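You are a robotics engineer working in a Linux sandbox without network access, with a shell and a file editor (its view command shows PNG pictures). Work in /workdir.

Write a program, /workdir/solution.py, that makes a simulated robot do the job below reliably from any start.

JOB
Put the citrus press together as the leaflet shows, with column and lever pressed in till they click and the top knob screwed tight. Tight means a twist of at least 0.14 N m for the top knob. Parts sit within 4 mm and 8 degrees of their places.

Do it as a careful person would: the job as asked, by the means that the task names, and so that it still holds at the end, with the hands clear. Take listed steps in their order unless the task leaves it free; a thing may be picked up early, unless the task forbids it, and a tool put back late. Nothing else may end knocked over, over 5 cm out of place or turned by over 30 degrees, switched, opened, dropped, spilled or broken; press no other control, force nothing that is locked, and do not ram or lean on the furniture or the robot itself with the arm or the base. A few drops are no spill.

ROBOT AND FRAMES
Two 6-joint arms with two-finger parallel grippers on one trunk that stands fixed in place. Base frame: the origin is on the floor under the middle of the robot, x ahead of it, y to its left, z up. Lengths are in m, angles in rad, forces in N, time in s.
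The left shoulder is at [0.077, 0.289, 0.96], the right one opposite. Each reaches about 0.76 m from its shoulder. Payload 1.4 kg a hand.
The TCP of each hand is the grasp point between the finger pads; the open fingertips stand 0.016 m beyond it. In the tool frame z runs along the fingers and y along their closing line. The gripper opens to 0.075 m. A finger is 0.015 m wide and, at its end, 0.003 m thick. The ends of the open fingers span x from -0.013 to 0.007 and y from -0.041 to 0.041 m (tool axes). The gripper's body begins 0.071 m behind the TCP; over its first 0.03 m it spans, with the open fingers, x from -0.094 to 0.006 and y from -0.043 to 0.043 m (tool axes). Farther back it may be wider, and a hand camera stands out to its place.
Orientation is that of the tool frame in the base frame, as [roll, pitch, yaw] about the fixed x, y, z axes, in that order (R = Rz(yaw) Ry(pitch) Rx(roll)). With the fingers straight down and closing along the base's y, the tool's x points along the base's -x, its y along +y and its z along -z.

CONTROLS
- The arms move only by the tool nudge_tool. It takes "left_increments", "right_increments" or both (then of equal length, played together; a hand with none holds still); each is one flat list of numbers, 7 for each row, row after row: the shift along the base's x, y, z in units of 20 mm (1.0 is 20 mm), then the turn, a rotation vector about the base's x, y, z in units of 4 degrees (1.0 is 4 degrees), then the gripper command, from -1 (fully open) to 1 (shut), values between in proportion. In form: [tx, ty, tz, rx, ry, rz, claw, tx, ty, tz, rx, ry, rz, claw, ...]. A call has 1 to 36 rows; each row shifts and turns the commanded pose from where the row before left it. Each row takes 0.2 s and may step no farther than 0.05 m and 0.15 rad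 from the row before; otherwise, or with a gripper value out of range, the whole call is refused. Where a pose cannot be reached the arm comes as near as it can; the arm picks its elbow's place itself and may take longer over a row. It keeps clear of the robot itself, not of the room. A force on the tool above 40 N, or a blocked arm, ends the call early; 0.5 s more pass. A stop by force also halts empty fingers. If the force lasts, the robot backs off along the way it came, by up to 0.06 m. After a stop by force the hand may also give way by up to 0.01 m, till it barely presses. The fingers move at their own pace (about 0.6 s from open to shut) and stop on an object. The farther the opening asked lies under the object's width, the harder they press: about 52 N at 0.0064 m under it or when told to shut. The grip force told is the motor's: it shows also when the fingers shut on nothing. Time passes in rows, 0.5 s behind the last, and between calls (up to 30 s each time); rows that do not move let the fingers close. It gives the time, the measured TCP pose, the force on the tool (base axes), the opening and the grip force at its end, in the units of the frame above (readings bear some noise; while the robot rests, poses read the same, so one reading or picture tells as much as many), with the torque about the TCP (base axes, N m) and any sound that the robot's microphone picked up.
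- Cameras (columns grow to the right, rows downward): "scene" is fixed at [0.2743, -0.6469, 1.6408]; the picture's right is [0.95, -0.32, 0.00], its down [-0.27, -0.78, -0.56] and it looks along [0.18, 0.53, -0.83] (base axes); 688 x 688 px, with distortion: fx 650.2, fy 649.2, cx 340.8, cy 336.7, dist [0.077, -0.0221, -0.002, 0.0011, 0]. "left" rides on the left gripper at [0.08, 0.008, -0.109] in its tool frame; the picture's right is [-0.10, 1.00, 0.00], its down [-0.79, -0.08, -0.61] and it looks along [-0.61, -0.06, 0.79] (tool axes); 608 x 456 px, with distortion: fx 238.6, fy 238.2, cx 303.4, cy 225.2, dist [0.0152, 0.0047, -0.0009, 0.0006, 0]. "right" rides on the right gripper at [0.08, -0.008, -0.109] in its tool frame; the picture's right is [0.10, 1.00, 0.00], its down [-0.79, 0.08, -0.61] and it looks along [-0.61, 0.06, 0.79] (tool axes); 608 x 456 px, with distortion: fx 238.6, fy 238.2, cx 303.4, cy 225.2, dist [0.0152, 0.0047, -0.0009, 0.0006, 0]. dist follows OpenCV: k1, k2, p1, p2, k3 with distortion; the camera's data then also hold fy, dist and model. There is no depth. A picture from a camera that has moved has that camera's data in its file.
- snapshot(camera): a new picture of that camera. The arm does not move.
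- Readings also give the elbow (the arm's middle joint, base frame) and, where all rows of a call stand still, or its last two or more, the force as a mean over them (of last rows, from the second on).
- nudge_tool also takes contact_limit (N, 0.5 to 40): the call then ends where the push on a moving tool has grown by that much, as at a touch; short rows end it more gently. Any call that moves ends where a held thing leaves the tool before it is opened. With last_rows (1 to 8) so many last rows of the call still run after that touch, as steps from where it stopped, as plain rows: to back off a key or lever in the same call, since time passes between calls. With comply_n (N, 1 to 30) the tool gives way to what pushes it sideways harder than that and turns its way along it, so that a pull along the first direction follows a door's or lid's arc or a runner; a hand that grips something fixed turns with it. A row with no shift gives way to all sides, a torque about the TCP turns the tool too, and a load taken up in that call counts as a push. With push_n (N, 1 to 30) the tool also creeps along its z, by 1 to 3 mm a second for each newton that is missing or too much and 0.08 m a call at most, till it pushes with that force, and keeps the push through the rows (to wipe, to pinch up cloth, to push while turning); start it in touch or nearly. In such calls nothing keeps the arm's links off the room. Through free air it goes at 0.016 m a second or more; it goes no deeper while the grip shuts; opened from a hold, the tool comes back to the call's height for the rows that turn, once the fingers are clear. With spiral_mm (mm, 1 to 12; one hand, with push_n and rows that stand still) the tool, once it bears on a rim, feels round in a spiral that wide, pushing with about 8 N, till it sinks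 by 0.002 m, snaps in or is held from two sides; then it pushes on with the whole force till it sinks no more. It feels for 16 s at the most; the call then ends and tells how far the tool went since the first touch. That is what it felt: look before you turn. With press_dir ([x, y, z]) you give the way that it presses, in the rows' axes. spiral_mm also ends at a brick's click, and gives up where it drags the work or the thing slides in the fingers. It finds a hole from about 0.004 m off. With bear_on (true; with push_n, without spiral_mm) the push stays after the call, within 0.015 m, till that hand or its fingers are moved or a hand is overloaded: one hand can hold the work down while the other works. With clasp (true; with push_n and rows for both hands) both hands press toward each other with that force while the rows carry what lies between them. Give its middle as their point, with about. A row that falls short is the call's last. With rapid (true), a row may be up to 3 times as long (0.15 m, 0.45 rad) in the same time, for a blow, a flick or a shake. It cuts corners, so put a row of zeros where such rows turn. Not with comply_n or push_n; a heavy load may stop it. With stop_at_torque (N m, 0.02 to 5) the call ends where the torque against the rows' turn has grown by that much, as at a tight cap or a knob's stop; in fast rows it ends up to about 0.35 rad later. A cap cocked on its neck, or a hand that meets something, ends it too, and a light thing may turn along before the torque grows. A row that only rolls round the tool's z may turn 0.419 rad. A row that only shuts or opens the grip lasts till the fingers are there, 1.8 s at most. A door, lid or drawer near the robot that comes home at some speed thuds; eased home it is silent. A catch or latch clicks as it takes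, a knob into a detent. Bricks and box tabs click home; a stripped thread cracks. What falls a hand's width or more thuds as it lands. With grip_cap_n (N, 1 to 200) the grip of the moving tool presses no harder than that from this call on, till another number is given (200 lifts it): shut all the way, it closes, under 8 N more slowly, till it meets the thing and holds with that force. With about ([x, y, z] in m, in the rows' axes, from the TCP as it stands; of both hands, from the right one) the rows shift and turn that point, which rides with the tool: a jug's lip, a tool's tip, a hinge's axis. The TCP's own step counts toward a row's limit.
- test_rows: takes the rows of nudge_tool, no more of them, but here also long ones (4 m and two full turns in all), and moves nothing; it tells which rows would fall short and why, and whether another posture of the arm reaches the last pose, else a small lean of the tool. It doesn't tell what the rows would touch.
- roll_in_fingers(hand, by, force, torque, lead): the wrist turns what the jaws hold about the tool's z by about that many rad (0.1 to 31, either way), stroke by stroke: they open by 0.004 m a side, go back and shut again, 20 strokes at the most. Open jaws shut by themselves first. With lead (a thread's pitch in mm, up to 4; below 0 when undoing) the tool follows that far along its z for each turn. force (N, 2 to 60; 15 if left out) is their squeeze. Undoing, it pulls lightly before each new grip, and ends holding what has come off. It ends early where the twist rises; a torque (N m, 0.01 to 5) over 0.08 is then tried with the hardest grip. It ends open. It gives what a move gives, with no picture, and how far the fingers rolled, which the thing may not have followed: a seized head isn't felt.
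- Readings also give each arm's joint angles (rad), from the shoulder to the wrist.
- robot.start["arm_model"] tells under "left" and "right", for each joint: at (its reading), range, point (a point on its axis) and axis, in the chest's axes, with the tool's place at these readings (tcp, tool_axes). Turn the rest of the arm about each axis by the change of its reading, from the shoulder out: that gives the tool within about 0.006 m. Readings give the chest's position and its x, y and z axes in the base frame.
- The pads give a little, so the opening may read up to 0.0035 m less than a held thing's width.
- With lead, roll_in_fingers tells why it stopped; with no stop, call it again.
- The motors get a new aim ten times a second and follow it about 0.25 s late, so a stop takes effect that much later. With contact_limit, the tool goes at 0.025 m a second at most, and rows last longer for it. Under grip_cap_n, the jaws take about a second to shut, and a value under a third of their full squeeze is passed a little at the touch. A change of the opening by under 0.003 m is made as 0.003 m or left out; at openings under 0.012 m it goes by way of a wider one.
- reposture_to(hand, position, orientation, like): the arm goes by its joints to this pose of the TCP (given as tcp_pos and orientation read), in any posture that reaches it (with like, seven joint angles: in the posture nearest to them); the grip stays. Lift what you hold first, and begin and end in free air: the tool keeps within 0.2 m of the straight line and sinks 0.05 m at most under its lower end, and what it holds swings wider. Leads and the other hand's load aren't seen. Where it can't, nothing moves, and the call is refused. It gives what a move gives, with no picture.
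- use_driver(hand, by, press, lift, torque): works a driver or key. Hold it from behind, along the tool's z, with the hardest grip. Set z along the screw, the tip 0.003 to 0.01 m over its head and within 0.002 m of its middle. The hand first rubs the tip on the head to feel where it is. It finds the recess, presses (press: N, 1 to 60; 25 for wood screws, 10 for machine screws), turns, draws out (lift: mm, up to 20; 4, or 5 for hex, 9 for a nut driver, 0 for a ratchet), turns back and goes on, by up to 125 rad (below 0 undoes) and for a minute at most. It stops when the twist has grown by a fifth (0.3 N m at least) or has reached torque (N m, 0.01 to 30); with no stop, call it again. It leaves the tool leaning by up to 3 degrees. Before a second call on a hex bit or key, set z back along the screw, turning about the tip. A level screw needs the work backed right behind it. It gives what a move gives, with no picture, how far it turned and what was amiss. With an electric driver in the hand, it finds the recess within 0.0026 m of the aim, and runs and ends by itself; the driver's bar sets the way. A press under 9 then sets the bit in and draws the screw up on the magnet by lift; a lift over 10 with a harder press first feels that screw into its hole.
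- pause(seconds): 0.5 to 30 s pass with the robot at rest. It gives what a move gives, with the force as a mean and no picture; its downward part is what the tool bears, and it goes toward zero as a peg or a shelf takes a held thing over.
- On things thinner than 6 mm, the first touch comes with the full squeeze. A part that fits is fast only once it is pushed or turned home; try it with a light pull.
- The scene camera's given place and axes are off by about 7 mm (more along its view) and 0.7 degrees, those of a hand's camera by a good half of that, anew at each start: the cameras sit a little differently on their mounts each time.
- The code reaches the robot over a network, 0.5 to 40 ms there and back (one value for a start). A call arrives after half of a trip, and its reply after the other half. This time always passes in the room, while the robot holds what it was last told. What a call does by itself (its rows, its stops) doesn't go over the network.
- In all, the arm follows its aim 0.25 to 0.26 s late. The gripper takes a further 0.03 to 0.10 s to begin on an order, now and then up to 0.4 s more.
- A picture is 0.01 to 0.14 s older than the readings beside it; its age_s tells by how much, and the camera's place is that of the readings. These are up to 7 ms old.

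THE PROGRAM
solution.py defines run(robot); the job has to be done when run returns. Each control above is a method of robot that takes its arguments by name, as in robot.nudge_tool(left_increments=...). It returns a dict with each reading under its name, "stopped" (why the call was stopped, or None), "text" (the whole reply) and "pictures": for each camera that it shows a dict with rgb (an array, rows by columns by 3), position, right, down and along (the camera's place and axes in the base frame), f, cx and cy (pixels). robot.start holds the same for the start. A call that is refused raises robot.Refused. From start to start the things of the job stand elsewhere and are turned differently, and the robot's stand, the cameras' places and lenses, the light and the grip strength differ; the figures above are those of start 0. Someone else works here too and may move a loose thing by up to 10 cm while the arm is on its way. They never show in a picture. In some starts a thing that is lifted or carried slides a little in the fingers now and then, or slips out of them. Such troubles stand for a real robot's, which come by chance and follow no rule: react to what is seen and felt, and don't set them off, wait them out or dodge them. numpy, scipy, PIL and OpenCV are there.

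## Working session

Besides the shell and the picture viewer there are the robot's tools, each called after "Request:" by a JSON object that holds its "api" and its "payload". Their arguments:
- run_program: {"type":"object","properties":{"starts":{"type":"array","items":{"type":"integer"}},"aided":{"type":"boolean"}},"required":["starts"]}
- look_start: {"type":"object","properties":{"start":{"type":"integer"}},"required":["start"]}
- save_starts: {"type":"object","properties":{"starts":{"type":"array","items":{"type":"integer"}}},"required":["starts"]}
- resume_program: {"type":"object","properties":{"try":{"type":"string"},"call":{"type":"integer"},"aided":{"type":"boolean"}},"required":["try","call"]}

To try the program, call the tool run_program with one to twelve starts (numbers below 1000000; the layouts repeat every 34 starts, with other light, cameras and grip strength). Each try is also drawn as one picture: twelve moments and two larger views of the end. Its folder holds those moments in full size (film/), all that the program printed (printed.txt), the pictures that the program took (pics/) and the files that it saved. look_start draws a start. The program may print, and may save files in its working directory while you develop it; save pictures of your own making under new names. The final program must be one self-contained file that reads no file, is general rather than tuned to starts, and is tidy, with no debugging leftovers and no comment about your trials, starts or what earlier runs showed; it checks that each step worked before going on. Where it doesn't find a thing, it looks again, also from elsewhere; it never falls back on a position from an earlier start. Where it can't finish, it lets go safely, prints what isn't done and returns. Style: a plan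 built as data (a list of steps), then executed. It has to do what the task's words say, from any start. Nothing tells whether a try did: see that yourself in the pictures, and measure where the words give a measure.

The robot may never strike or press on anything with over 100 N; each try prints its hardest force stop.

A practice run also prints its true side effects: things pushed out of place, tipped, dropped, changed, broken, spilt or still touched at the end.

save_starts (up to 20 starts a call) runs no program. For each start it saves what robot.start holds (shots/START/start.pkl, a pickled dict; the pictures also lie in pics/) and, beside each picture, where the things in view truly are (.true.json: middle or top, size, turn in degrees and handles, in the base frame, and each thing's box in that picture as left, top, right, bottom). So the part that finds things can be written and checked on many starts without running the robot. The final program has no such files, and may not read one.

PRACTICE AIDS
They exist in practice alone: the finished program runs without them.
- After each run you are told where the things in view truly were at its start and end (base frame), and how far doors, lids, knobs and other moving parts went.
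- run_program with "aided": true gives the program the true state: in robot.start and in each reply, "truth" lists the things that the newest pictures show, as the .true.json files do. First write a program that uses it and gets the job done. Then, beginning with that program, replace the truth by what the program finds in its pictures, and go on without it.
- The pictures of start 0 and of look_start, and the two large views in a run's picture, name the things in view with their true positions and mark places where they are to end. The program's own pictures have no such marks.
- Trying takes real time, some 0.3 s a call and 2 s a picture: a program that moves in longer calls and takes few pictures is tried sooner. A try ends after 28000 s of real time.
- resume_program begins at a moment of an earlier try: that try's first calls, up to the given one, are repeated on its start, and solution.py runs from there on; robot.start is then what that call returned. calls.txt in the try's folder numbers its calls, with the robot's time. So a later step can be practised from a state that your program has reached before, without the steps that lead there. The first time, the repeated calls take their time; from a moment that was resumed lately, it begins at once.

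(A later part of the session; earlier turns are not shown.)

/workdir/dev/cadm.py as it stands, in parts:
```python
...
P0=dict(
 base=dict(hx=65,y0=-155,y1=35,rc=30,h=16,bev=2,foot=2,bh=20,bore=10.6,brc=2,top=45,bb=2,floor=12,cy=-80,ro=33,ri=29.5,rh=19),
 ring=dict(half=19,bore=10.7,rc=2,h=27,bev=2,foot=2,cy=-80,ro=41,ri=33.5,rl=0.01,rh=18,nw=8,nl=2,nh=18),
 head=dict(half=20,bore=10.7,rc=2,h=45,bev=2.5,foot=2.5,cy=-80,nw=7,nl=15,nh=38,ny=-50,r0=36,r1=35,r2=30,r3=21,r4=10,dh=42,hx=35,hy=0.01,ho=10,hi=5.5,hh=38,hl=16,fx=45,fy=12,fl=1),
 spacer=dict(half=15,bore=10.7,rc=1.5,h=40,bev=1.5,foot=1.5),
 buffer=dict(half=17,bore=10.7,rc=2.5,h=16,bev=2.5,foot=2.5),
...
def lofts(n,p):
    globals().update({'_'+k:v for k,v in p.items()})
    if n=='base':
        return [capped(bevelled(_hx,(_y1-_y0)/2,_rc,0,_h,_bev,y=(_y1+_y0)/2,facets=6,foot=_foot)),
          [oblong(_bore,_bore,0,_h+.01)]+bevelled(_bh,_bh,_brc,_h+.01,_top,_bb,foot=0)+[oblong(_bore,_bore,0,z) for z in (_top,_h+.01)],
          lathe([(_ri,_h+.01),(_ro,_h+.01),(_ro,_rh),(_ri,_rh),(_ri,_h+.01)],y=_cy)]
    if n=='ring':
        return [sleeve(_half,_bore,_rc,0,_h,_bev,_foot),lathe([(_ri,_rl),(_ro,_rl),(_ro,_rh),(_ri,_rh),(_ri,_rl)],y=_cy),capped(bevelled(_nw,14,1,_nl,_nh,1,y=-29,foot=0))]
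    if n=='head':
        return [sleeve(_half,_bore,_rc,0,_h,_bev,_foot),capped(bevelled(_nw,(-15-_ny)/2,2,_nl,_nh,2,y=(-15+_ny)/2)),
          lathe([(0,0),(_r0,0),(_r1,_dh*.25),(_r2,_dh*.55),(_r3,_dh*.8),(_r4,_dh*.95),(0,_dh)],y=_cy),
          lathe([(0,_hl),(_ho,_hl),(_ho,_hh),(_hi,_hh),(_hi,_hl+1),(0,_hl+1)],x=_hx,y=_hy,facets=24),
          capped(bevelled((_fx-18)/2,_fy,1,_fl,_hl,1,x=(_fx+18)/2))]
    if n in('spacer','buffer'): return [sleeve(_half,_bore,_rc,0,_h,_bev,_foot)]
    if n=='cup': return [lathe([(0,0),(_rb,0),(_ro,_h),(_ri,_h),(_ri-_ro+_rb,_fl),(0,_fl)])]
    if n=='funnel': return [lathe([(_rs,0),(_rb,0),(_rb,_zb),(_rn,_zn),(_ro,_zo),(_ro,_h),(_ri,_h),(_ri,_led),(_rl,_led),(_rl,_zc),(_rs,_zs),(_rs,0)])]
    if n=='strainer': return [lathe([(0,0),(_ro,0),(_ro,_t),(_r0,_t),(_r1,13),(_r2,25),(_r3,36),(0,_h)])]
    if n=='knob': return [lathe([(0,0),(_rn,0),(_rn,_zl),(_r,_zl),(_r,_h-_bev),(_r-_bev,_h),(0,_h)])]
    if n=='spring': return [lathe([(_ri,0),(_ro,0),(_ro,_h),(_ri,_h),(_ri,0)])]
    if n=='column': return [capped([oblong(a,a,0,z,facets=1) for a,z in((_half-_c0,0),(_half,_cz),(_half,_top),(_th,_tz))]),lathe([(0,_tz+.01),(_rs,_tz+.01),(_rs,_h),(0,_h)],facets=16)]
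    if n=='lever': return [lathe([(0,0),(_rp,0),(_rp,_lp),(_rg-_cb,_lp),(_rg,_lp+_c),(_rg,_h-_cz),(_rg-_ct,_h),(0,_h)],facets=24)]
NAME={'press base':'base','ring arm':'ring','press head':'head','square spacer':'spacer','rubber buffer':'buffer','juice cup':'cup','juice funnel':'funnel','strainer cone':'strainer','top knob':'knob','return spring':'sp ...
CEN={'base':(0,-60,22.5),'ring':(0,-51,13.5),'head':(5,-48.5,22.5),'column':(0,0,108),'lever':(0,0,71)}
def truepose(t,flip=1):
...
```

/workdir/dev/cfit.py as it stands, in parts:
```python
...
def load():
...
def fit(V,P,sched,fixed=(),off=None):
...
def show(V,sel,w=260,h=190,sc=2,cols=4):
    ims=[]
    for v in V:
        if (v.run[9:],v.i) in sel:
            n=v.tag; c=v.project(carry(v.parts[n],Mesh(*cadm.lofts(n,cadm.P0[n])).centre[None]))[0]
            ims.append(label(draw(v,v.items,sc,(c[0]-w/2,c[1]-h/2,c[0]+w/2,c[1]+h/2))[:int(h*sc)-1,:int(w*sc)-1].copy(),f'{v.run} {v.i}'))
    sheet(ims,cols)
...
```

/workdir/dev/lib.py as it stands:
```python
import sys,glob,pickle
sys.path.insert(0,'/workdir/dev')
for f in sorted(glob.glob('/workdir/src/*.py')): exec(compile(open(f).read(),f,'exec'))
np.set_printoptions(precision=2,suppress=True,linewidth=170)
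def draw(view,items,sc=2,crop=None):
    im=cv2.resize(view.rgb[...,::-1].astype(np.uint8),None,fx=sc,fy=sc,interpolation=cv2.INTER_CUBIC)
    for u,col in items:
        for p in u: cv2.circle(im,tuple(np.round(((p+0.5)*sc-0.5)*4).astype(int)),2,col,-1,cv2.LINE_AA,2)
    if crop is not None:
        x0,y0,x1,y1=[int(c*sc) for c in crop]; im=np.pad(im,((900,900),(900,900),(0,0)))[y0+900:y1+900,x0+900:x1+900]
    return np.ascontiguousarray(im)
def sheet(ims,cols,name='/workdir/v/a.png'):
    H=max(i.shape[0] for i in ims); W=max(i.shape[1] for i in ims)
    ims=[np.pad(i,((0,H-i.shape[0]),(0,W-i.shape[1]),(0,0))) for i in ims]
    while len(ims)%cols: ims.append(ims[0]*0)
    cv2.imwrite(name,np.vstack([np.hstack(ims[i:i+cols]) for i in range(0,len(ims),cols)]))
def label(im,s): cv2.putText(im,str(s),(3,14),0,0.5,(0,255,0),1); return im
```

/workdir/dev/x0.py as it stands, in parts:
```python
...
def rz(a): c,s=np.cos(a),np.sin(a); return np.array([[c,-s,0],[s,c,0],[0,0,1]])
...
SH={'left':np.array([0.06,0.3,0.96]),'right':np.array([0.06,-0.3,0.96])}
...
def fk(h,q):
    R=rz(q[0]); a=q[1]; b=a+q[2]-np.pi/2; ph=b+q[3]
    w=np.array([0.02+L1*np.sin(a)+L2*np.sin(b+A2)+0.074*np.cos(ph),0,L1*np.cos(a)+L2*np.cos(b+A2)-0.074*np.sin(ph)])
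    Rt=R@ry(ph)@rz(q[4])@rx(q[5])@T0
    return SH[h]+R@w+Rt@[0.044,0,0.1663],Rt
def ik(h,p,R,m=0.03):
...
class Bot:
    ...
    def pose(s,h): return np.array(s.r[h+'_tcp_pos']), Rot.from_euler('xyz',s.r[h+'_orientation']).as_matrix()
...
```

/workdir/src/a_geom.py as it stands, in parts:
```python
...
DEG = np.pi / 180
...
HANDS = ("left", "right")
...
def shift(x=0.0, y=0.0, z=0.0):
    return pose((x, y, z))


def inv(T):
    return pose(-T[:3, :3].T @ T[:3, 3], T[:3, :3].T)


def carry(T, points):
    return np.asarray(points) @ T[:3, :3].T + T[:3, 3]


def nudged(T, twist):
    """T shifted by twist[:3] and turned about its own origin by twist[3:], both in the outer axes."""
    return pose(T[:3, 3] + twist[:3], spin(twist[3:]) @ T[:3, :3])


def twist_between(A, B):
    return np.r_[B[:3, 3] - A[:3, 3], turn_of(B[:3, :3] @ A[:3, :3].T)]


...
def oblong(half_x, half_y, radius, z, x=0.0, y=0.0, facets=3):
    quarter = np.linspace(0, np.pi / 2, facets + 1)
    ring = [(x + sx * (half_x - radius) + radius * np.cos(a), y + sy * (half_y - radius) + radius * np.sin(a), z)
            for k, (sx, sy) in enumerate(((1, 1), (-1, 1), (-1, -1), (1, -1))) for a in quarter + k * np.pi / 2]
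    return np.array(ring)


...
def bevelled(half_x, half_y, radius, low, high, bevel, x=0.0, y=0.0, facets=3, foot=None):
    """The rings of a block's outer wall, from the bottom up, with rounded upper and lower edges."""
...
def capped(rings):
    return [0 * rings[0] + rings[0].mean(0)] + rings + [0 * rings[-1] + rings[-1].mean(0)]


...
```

View /workdir/v/a.png

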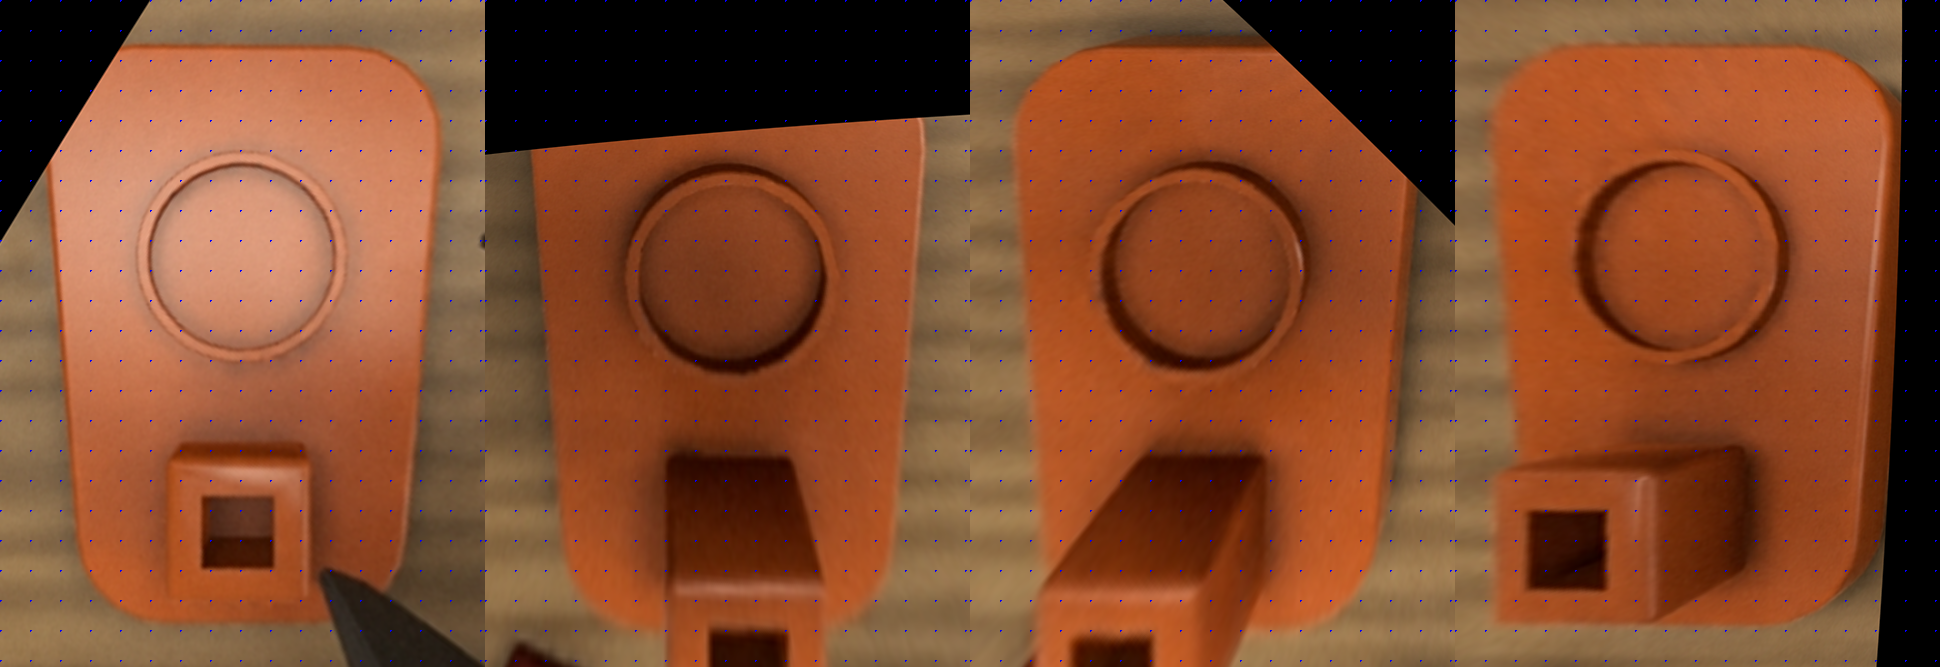

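```bash
cd /workdir; python3 - <<'E'
import pickle
s=open('dev/cadm.py').read()
s=s.replace("""        return [capped(bevelled(_hx,(_y1-_y0)/2,_rc,0,_h,_bev,y=(_y1+_y0)/2,facets=6,foot=_foot)),""","""        plate=bevelled(_hx,(_y1-_y0)/2,_rc,0,_h,_bev,y=(_y1+_y0)/2,facets=6,foot=_foot)
        plate=[r*np.c_[1-_tap*(r[:,1]+55)/10000,np.ones((len(r),2))] for r in plate]
        return [capped(plate),""").replace("(0,-60,22.5)","(0,-56,22.5)")
s=s.replace("bevelled(_bh,_bh,_brc,_h+.01,_top,_bb,foot=0)+","[oblong(_bl,_bl,_brc,_h+.01)]+bevelled(_bh,_bh,_brc,_h+.01,_top,_bb,foot=0)[1:]+")
s=s.replace("NAME={","""P0['base']=dict(hx=60,tap=15,y0=-151,y1=39,rc=30,h=15,bev=3,foot=3,bh=20,bl=21,bore=10.3,brc=3,top=45,bb=3,cy=-80,ro=34,ri=30,rh=19)
P0['ring'].update(bore=10.3,rc=3,bev=3,foot=3,ri=34,rh=20,nh=20,nl=0.5)
P0['head'].update(bore=10.3,rc=3,bev=3,foot=3,nw=8,nh=35.5,r0=35.5,hx=38,ho=10.7,hi=5.3,hh=34,hl=13,fx=49,fy=11)
P0['funnel'].update(led=29,rl=32,zc=20,rs=14,zo=27,rn=32,zn=16,rb=16)
P0['buffer'].update(bore=10.3,rc=3.5,bev=3.5,foot=3.5); P0['spacer'].update(bore=10.3,rc=2,bev=2,foot=2)
P0['knob'].update(r=17.5,zl=7.5,rn=11.5); P0['column'].update(top=202,tz=204,th=8); P0['lever'].update(lp=70,ct=3.5,cb=2)
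NAME={""")
open('dev/cadm.py','w').write(s)
E
cat > dev/efit.py <<'E'
from cfit import *
import x0
from scipy.optimize import least_squares
def fkT(h,q): return pose(*x0.fk(h,q))
def tau(h,q):
    # gravity torque guess
    R=x0.rz(q[0]); a=q[1]; b=a+q[2]-np.pi/2; ph=b+q[3]; T=fkT(h,q); c=R.T@(carry(T,[-0.044,0,-0.11])-x0.SH[h])
    e=0.02+x0.L1*np.sin(a); w=e+x0.L2*np.sin(b+x0.A2); j=w+0.074*np.cos(ph)
    mass=[(1.3,(0.02+e)/2),(1.0,(e+w)/2),(0.5,(w+j)/2),(0.9,c[0])]
    t=[sum(m*(x-o) for m,x in mass[i:]) for i,o in enumerate((0.02,e,w))]
    d=(R.T@T[:3,:3]@[0,0,0.056])
    return 9.81*np.array([0,t[0],t[1],t[2],-0.9*np.sin(ph)*d[1],0])
SIG=dict(j=[3*DEG]*6,g=[0.01]*4,b=[5e-3]*3+[DEG]*3,p=[5e-3]*3,t=[1e-3]*3+[0.3*DEG]*3,s=[0.02]*6,l=[3e-3]*3)
def model(v,x,kind):
    p={};i=0
    for k in kind: p[k]=x[i:i+len(SIG[k])]; i+=len(SIG[k])
    q=v.qq+p['j']
    if 'g' in p: q=q+v.tau*np.r_[0,p['g'],0]
    if 's' in p: q=q+p['s']*(v.qq-[0,0.5,1.6,0.8,0,0])
    T=fkT(v.camera,q); S=x0.SH[v.camera]
    if 'b' in p: T=shift(*S)@nudged(np.eye(4),p['b'])@shift(*-S)@T
    if 'p' in p: T=shift(*p['p'])@T
    if 't' in p: T=T@nudged(np.eye(4),p['t'])
    return T
def armfit(W,F,kind):
    for v in W: v.qq=x0.ik(v.camera,v.read[:3,3],v.read[:3,:3],m=-0.2); v.tau=tau(v.camera,v.qq); v.true=nudged(v.read,F[v.run,v.i][0]); v.Lw=np.linalg.cholesky(np.linalg.inv(np.linalg.inv(F[v.run,v.i][1]+np.eye(6))+np.diag([3e-4**2]*3+[(0.08*DEG)**2]*3))).T
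    S=np.concatenate([SIG[k] for k in kind])
    s=least_squares(lambda z:np.r_[np.concatenate([v.Lw@twist_between(model(v,z*S,kind),v.true) for v in W]),z*0.5],np.zeros(len(S)),loss='soft_l1')
    return s.x*S,s.cost
if __name__=='__main__':
  V=load(); P,off,F=pickle.load(open('dev/cfit.pkl','rb'))
  for rnd in range(2):
    for run in ('006_start19','006_start3'):
      for h in HANDS:
        A=[v for v in V if v.run==run and v.camera==h]; armfit(A,F,'j'); W=[v for v in A if F[v.run,v.i][2]>0.66]
        for kind in (('j','jg','jp','jgp','jb','jgb','jgt','jgpt','jgbts') if rnd else ())+('jgbt',):
            x,c=armfit(W,F,kind); r=np.array([twist_between(model(v,x,kind),v.true) for v in W])
            if rnd: print(run[9:],h,kind,round(c),'mad',np.median(abs(r),0)[:3]*1.48e3,np.median(abs(r),0)[3:]*1.48/DEG, (np.r_[x[:6]/DEG,x[6:]*1e3]) if kind in('jgp','jgb') else '')
        for v in A: v.x=twist_between(v.read,model(v,x,'jgbt'))
    if rnd: break
    P=copy.deepcopy(cadm.P0)
    fixed={('base','top'),('cup','h'),('spacer','h'),('buffer','h'),('head','h'),('column','h'),('lever','h'),('spring','h'),('spring','ro'),('spring','ri'),('cup','ro'),('cup','ri'),('funnel','ro'),('funnel','ri')}
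    off=fit(V,P,[(6,3,0),(6,3,1),(6,2,1),(6,2,1),(4,1.5,1),(4,1.5,1),(4,1,1),(3,1,1),(3,0.8,1),(3,0.8,1)],fixed)
    F={(v.run,v.i):(v.x,v.H,np.mean(v.q)) for v in V}; pickle.dump((P,off,F),open('dev/cfit.pkl','wb'))
    print({k:np.r_[x[:3]*1e3,x[3:]/DEG] for k,x in off.items() if k[1] in('base','ring','head','lever','column')})
    show(V,[('3',i) for i in (24,25,26,51,53,61,63,79)]+[('19',i) for i in (24,26,64,85)])
E
time python3 dev/efit.py
```

```text
9 {'base': (0.57, 0.95), 'ring': (0.38, 0.97), 'head': (0.6, 0.89), 'spacer': (0.38, 0.94), 'buffer': (0.4, 0.96), 'cup': (0.64, 0.92), 'funnel': (0.56, 0.92), 'strainer': (0.51, 0.95), 'knob': (0.68, 0.9), 'spring': (0.74, 0.81), 'column': (0.42, 0.93), 'lever': (0.53, 0.94)}
base hx=60.2 tap=13.4 y0=-150.3 y1=40.2 rc=31.1 h=18.3 bev=4.2 foot=6.9 bh=20.7 bl=20.0 bore=10.2 brc=1.5 top=45.0 bb=2.8 cy=-79.9 ro=33.4 ri=30.4 rh=18.1
ring half=18.9 bore=10.3 rc=3.1 h=27.0 bev=2.9 foot=3.2 cy=-80.1 ro=41.1 ri=34.0 rl=0.5 rh=19.5 nw=8.0 nl=0.2 nh=20.7
head half=20.0 bore=10.2 rc=1.3 h=45.0 bev=3.5 foot=2.5 cy=-80.3 nw=8.1 nl=14.4 nh=35.3 ny=-50.3 r0=35.1 r1=35.1 r2=28.5 r3=22.8 r4=13.6? dh=41.0 hx=38.1 hy=-0.2 ho=10.8 hi=5.3 hh=33.6 hl=12.2 fx=49.2 fy=10.8 fl=-0.1
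spacer half=14.8 bore=10.2 rc=2.1 h=40.0 bev=2.5 foot=2.0
buffer half=17.0 bore=10.2 rc=3.6 h=16.0 bev=3.5 foot=3.4
cup ro=28.0 ri=26.8 h=52.0 fl=2.6 rb=27.8
funnel ro=39.5 ri=37.8 h=42.0 led=29.9 rl=31.5 zc=17.6 rs=13.9 zs=4.5 zo=27.3 rn=32.2 zn=15.0 rb=14.4 zb=7.4
strainer ro=35.6 t=2.4 r0=24.8 r1=24.5 r2=21.4 r3=11.6 h=42.4?
knob r=18.1 h=24.0 bev=3.4? zl=7.9 rn=11.8
spring ro=18.0 ri=16.0 h=48.0
column half=9.9 c0=2.0? cz=2.8? top=201.4 tz=203.5 th=8.3? rs=3.6 h=216.0
lever rp=4.5 lp=70.0 rg=10.6 c=4.7? h=142.0 ct=3.4 cb=1.7 cz=5.9?
{('006_start19', 'base'): array([-0.93,  0.57,  0.  , -0.  , -0.  ,  0.22]), ('006_start19', 'ring'): array([ 0.49,  0.36,  0.  , -0.  , -0.  ,  0.17]), ('006_start19', 'head'): array([-1.44, -1.6 , -0.  ,  0.  , -0.  , -0.01]), ('006_start19', 'column'): array([-0.35,  0.07, -0.  ,  0.  , -0.  ,  0.09]), ('006_start19', 'lever'): array([-0.12, -0.19, -0.58, -0.18, -1.71,  0.34]), ('006_start3', 'base'): array([-0.78,  0.38,  0.  ,  0.  ,  0.  ,  0.54]), ('006_start3', 'ring'): array([ 0.35,  0.11,  0.  , -0.  ,  0.  ,  0.47]), ('006_start3', 'head'): array([-1.57, -1.73,  0.  ,  0.  , -0.  ,  0.35]), ('006_start3', 'column'): array([-0.13,  0.09, -0.  ,  0.  , -0.  , -0.15]), ('006_start3', 'lever'): array([-0.13, -0.55, -0.59, -0.05, -1.12,  0.43])}
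19 left j 836 mad [4.19 5.9  2.85] [0.4  0.75 0.19] 
19 left jg 639 mad [2.93 5.43 1.42] [0.62 0.67 0.17] 
19 left jp 201 mad [0.88 0.88 0.92] [0.28 0.41 0.12] 
19 left jgp 179 mad [0.67 0.7  0.99] [0.27 0.4  0.11] [ -0.13  -0.41  -0.06  -3.36   0.53   0.77   1.02  -0.88   7.3   -3.18 -15.43   0.82   1.83]
19 left jb 163 mad [0.85 0.87 0.36] [0.17 0.27 0.13] 
19 left jgb 135 mad [0.49 0.65 0.26] [0.16 0.28 0.14] [ -0.09   0.38  -0.43  -3.39   0.27   0.69   0.68  -0.27   6.95  -0.79 -16.76   1.05   1.7    1.48 -10.84  -0.17]
19 left jgt 594 mad [2.34 5.17 1.27] [0.41 0.82 0.22] 
19 left jgpt 148 mad [0.58 0.45 0.9 ] [0.24 0.26 0.12] 
19 left jgbts 83 mad [0.36 0.46 0.21] [0.09 0.12 0.11] 
19 left jgbt 84 mad [0.42 0.38 0.2 ] [0.1  0.13 0.12] 
19 right j 1067 mad [3.98 6.83 3.18] [0.5  0.22 0.22] 
19 right jg 950 mad [2.54 6.39 1.84] [0.57 0.66 0.19] 
19 right jp 314 mad [0.79 1.01 1.81] [0.37 0.35 0.24] 
19 right jgp 272 mad [0.59 1.08 1.35] [0.49 0.23 0.24] [-0.6  -0.95  0.23  2.19  0.86 -5.41  1.05  3.24  5.96  5.26 14.77  3.79  0.42]
19 right jb 196 mad [0.77 1.06 0.49] [0.17 0.19 0.15] 
19 right jgb 151 mad [0.59 0.98 0.39] [0.16 0.28 0.15] [ -0.59   0.09   0.15   2.51   1.09  -5.39   0.58   1.28   8.54  10.05  13.02   4.51  -1.16  -7.55 -12.78  -1.13]
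19 right jgt 933 mad [2.69 7.65 1.89] [0.42 0.61 0.21] 
19 right jgpt 240 mad [0.53 0.96 1.27] [0.34 0.29 0.21] 
19 right jgbts 110 mad [0.55 0.74 0.38] [0.11 0.18 0.14] 
19 right jgbt 113 mad [0.62 0.74 0.46] [0.11 0.21 0.14] 
3 left j 175 mad [1.19 0.82 0.91] [0.33 0.28 0.23] 
3 left jg 118 mad [0.52 0.68 0.39] [0.21 0.29 0.25] 
3 left jp 132 mad [0.57 0.96 0.62] [0.33 0.3  0.13] 
3 left jgp 105 mad [0.57 0.64 0.55] [0.25 0.22 0.18] [ 0.48 -0.21  0.34 -0.82 -1.22  1.74  0.37  2.01  6.22 -3.84  0.1   1.31  3.98]
3 left jb 110 mad [0.67 0.99 0.63] [0.17 0.2  0.15] 
3 left jgb 88 mad [0.41 0.94 0.45] [0.12 0.11 0.17] [ 0.38  0.16  0.34 -0.63 -1.4   1.6   0.25  1.31  6.21 -0.29 -0.34  1.68  2.85  3.3  -7.88  0.73]
3 left jgt 76 mad [0.28 0.52 0.6 ] [0.21 0.12 0.14] 
3 left jgpt 72 mad [0.33 0.45 0.66] [0.23 0.12 0.08] 
3 left jgbts 48 mad [0.28 0.39 0.41] [0.09 0.1  0.12] 
3 left jgbt 49 mad [0.41 0.41 0.43] [0.1  0.1  0.12] 
3 right j 1219 mad [4.71 4.67 4.8 ] [0.34 0.39 0.23] 
3 right jg 943 mad [2.12 5.19 1.61] [0.48 0.65 0.22] 
3 right jp 313 mad [0.88 0.65 0.93] [0.28 0.33 0.19] 
3 right jgp 281 mad [0.72 0.68 0.81] [0.27 0.18 0.19] [  0.32  -1.61   1.67  -5.08  -0.68  -0.4    1.53  -1.77   6.4    5.56 -16.02  -0.2    3.62]
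3 right jb 267 mad [0.73 0.7  0.71] [0.27 0.27 0.15] 
3 right jgb 238 mad [0.66 0.8  0.45] [0.23 0.18 0.17] [  0.24  -0.94   1.24  -5.15  -0.47  -0.37   1.03  -0.51   5.72   6.39 -16.77   0.09   3.87  -4.02  -5.68   0.47]
3 right jgt 830 mad [2.26 3.6  1.5 ] [0.29 0.59 0.23] 
3 right jgpt 235 mad [0.59 0.59 0.95] [0.23 0.22 0.2 ] 
3 right jgbts 175 mad [0.51 0.73 0.41] [0.15 0.16 0.19] 
3 right jgbt 178 mad [0.58 0.7  0.42] [0.14 0.16 0.19] 
real	1m3.852s
user	1m26.038s
sys	0m0.529s
```

View /workdir/v/a.png

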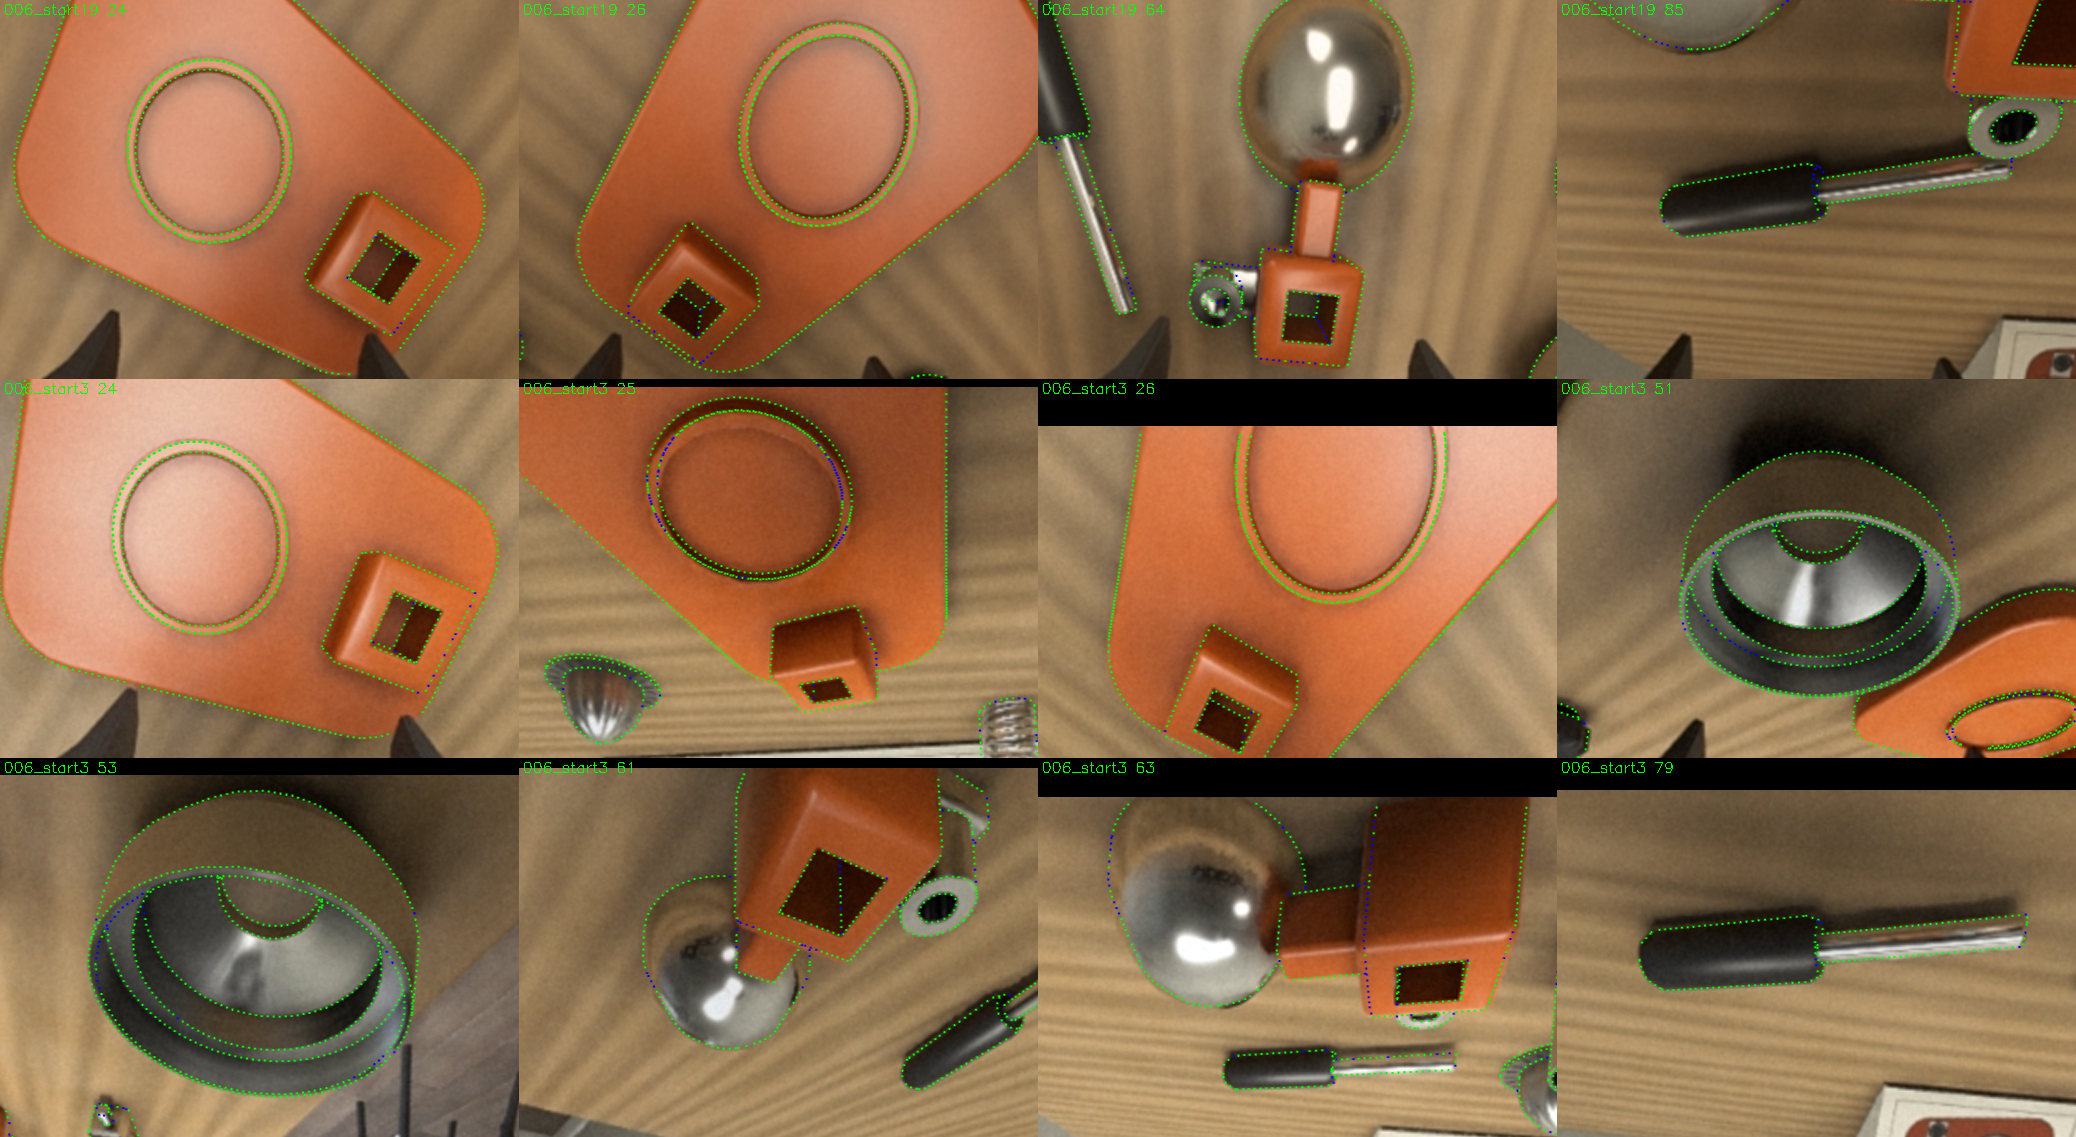

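```bash
cd /workdir; ls; ls src dev runs; wc -l src/* dev/*.py
```

```text
dev
pics
runs
shots
solution.py
src
start0
v
dev:
boxcal.py
cadm.py
cfit.pkl
cfit.py
crops.py
e1.py
e2.py
efit.py
gfit.pkl
gfit.py
kin.py
lib.py
mont.py
show.py
stats.py
t1.py
t2.py
t3.py
x0.py

runs:
003_start4
004_start1
005_start19
006_start19
006_start3

src:
a_geom.py
b_view.py
c_hand.py
  173 src/a_geom.py
  131 src/b_view.py
   36 src/c_hand.py
   30 dev/boxcal.py
   55 dev/cadm.py
   77 dev/cfit.py
   10 dev/crops.py
   30 dev/e1.py
   28 dev/e2.py
   46 dev/efit.py
   65 dev/gfit.py
   25 dev/kin.py
   17 dev/lib.py
   12 dev/mont.py
    9 dev/show.py
   19 dev/stats.py
   14 dev/t1.py
   11 dev/t2.py
   11 dev/t3.py
   79 dev/x0.py
  878 total
```

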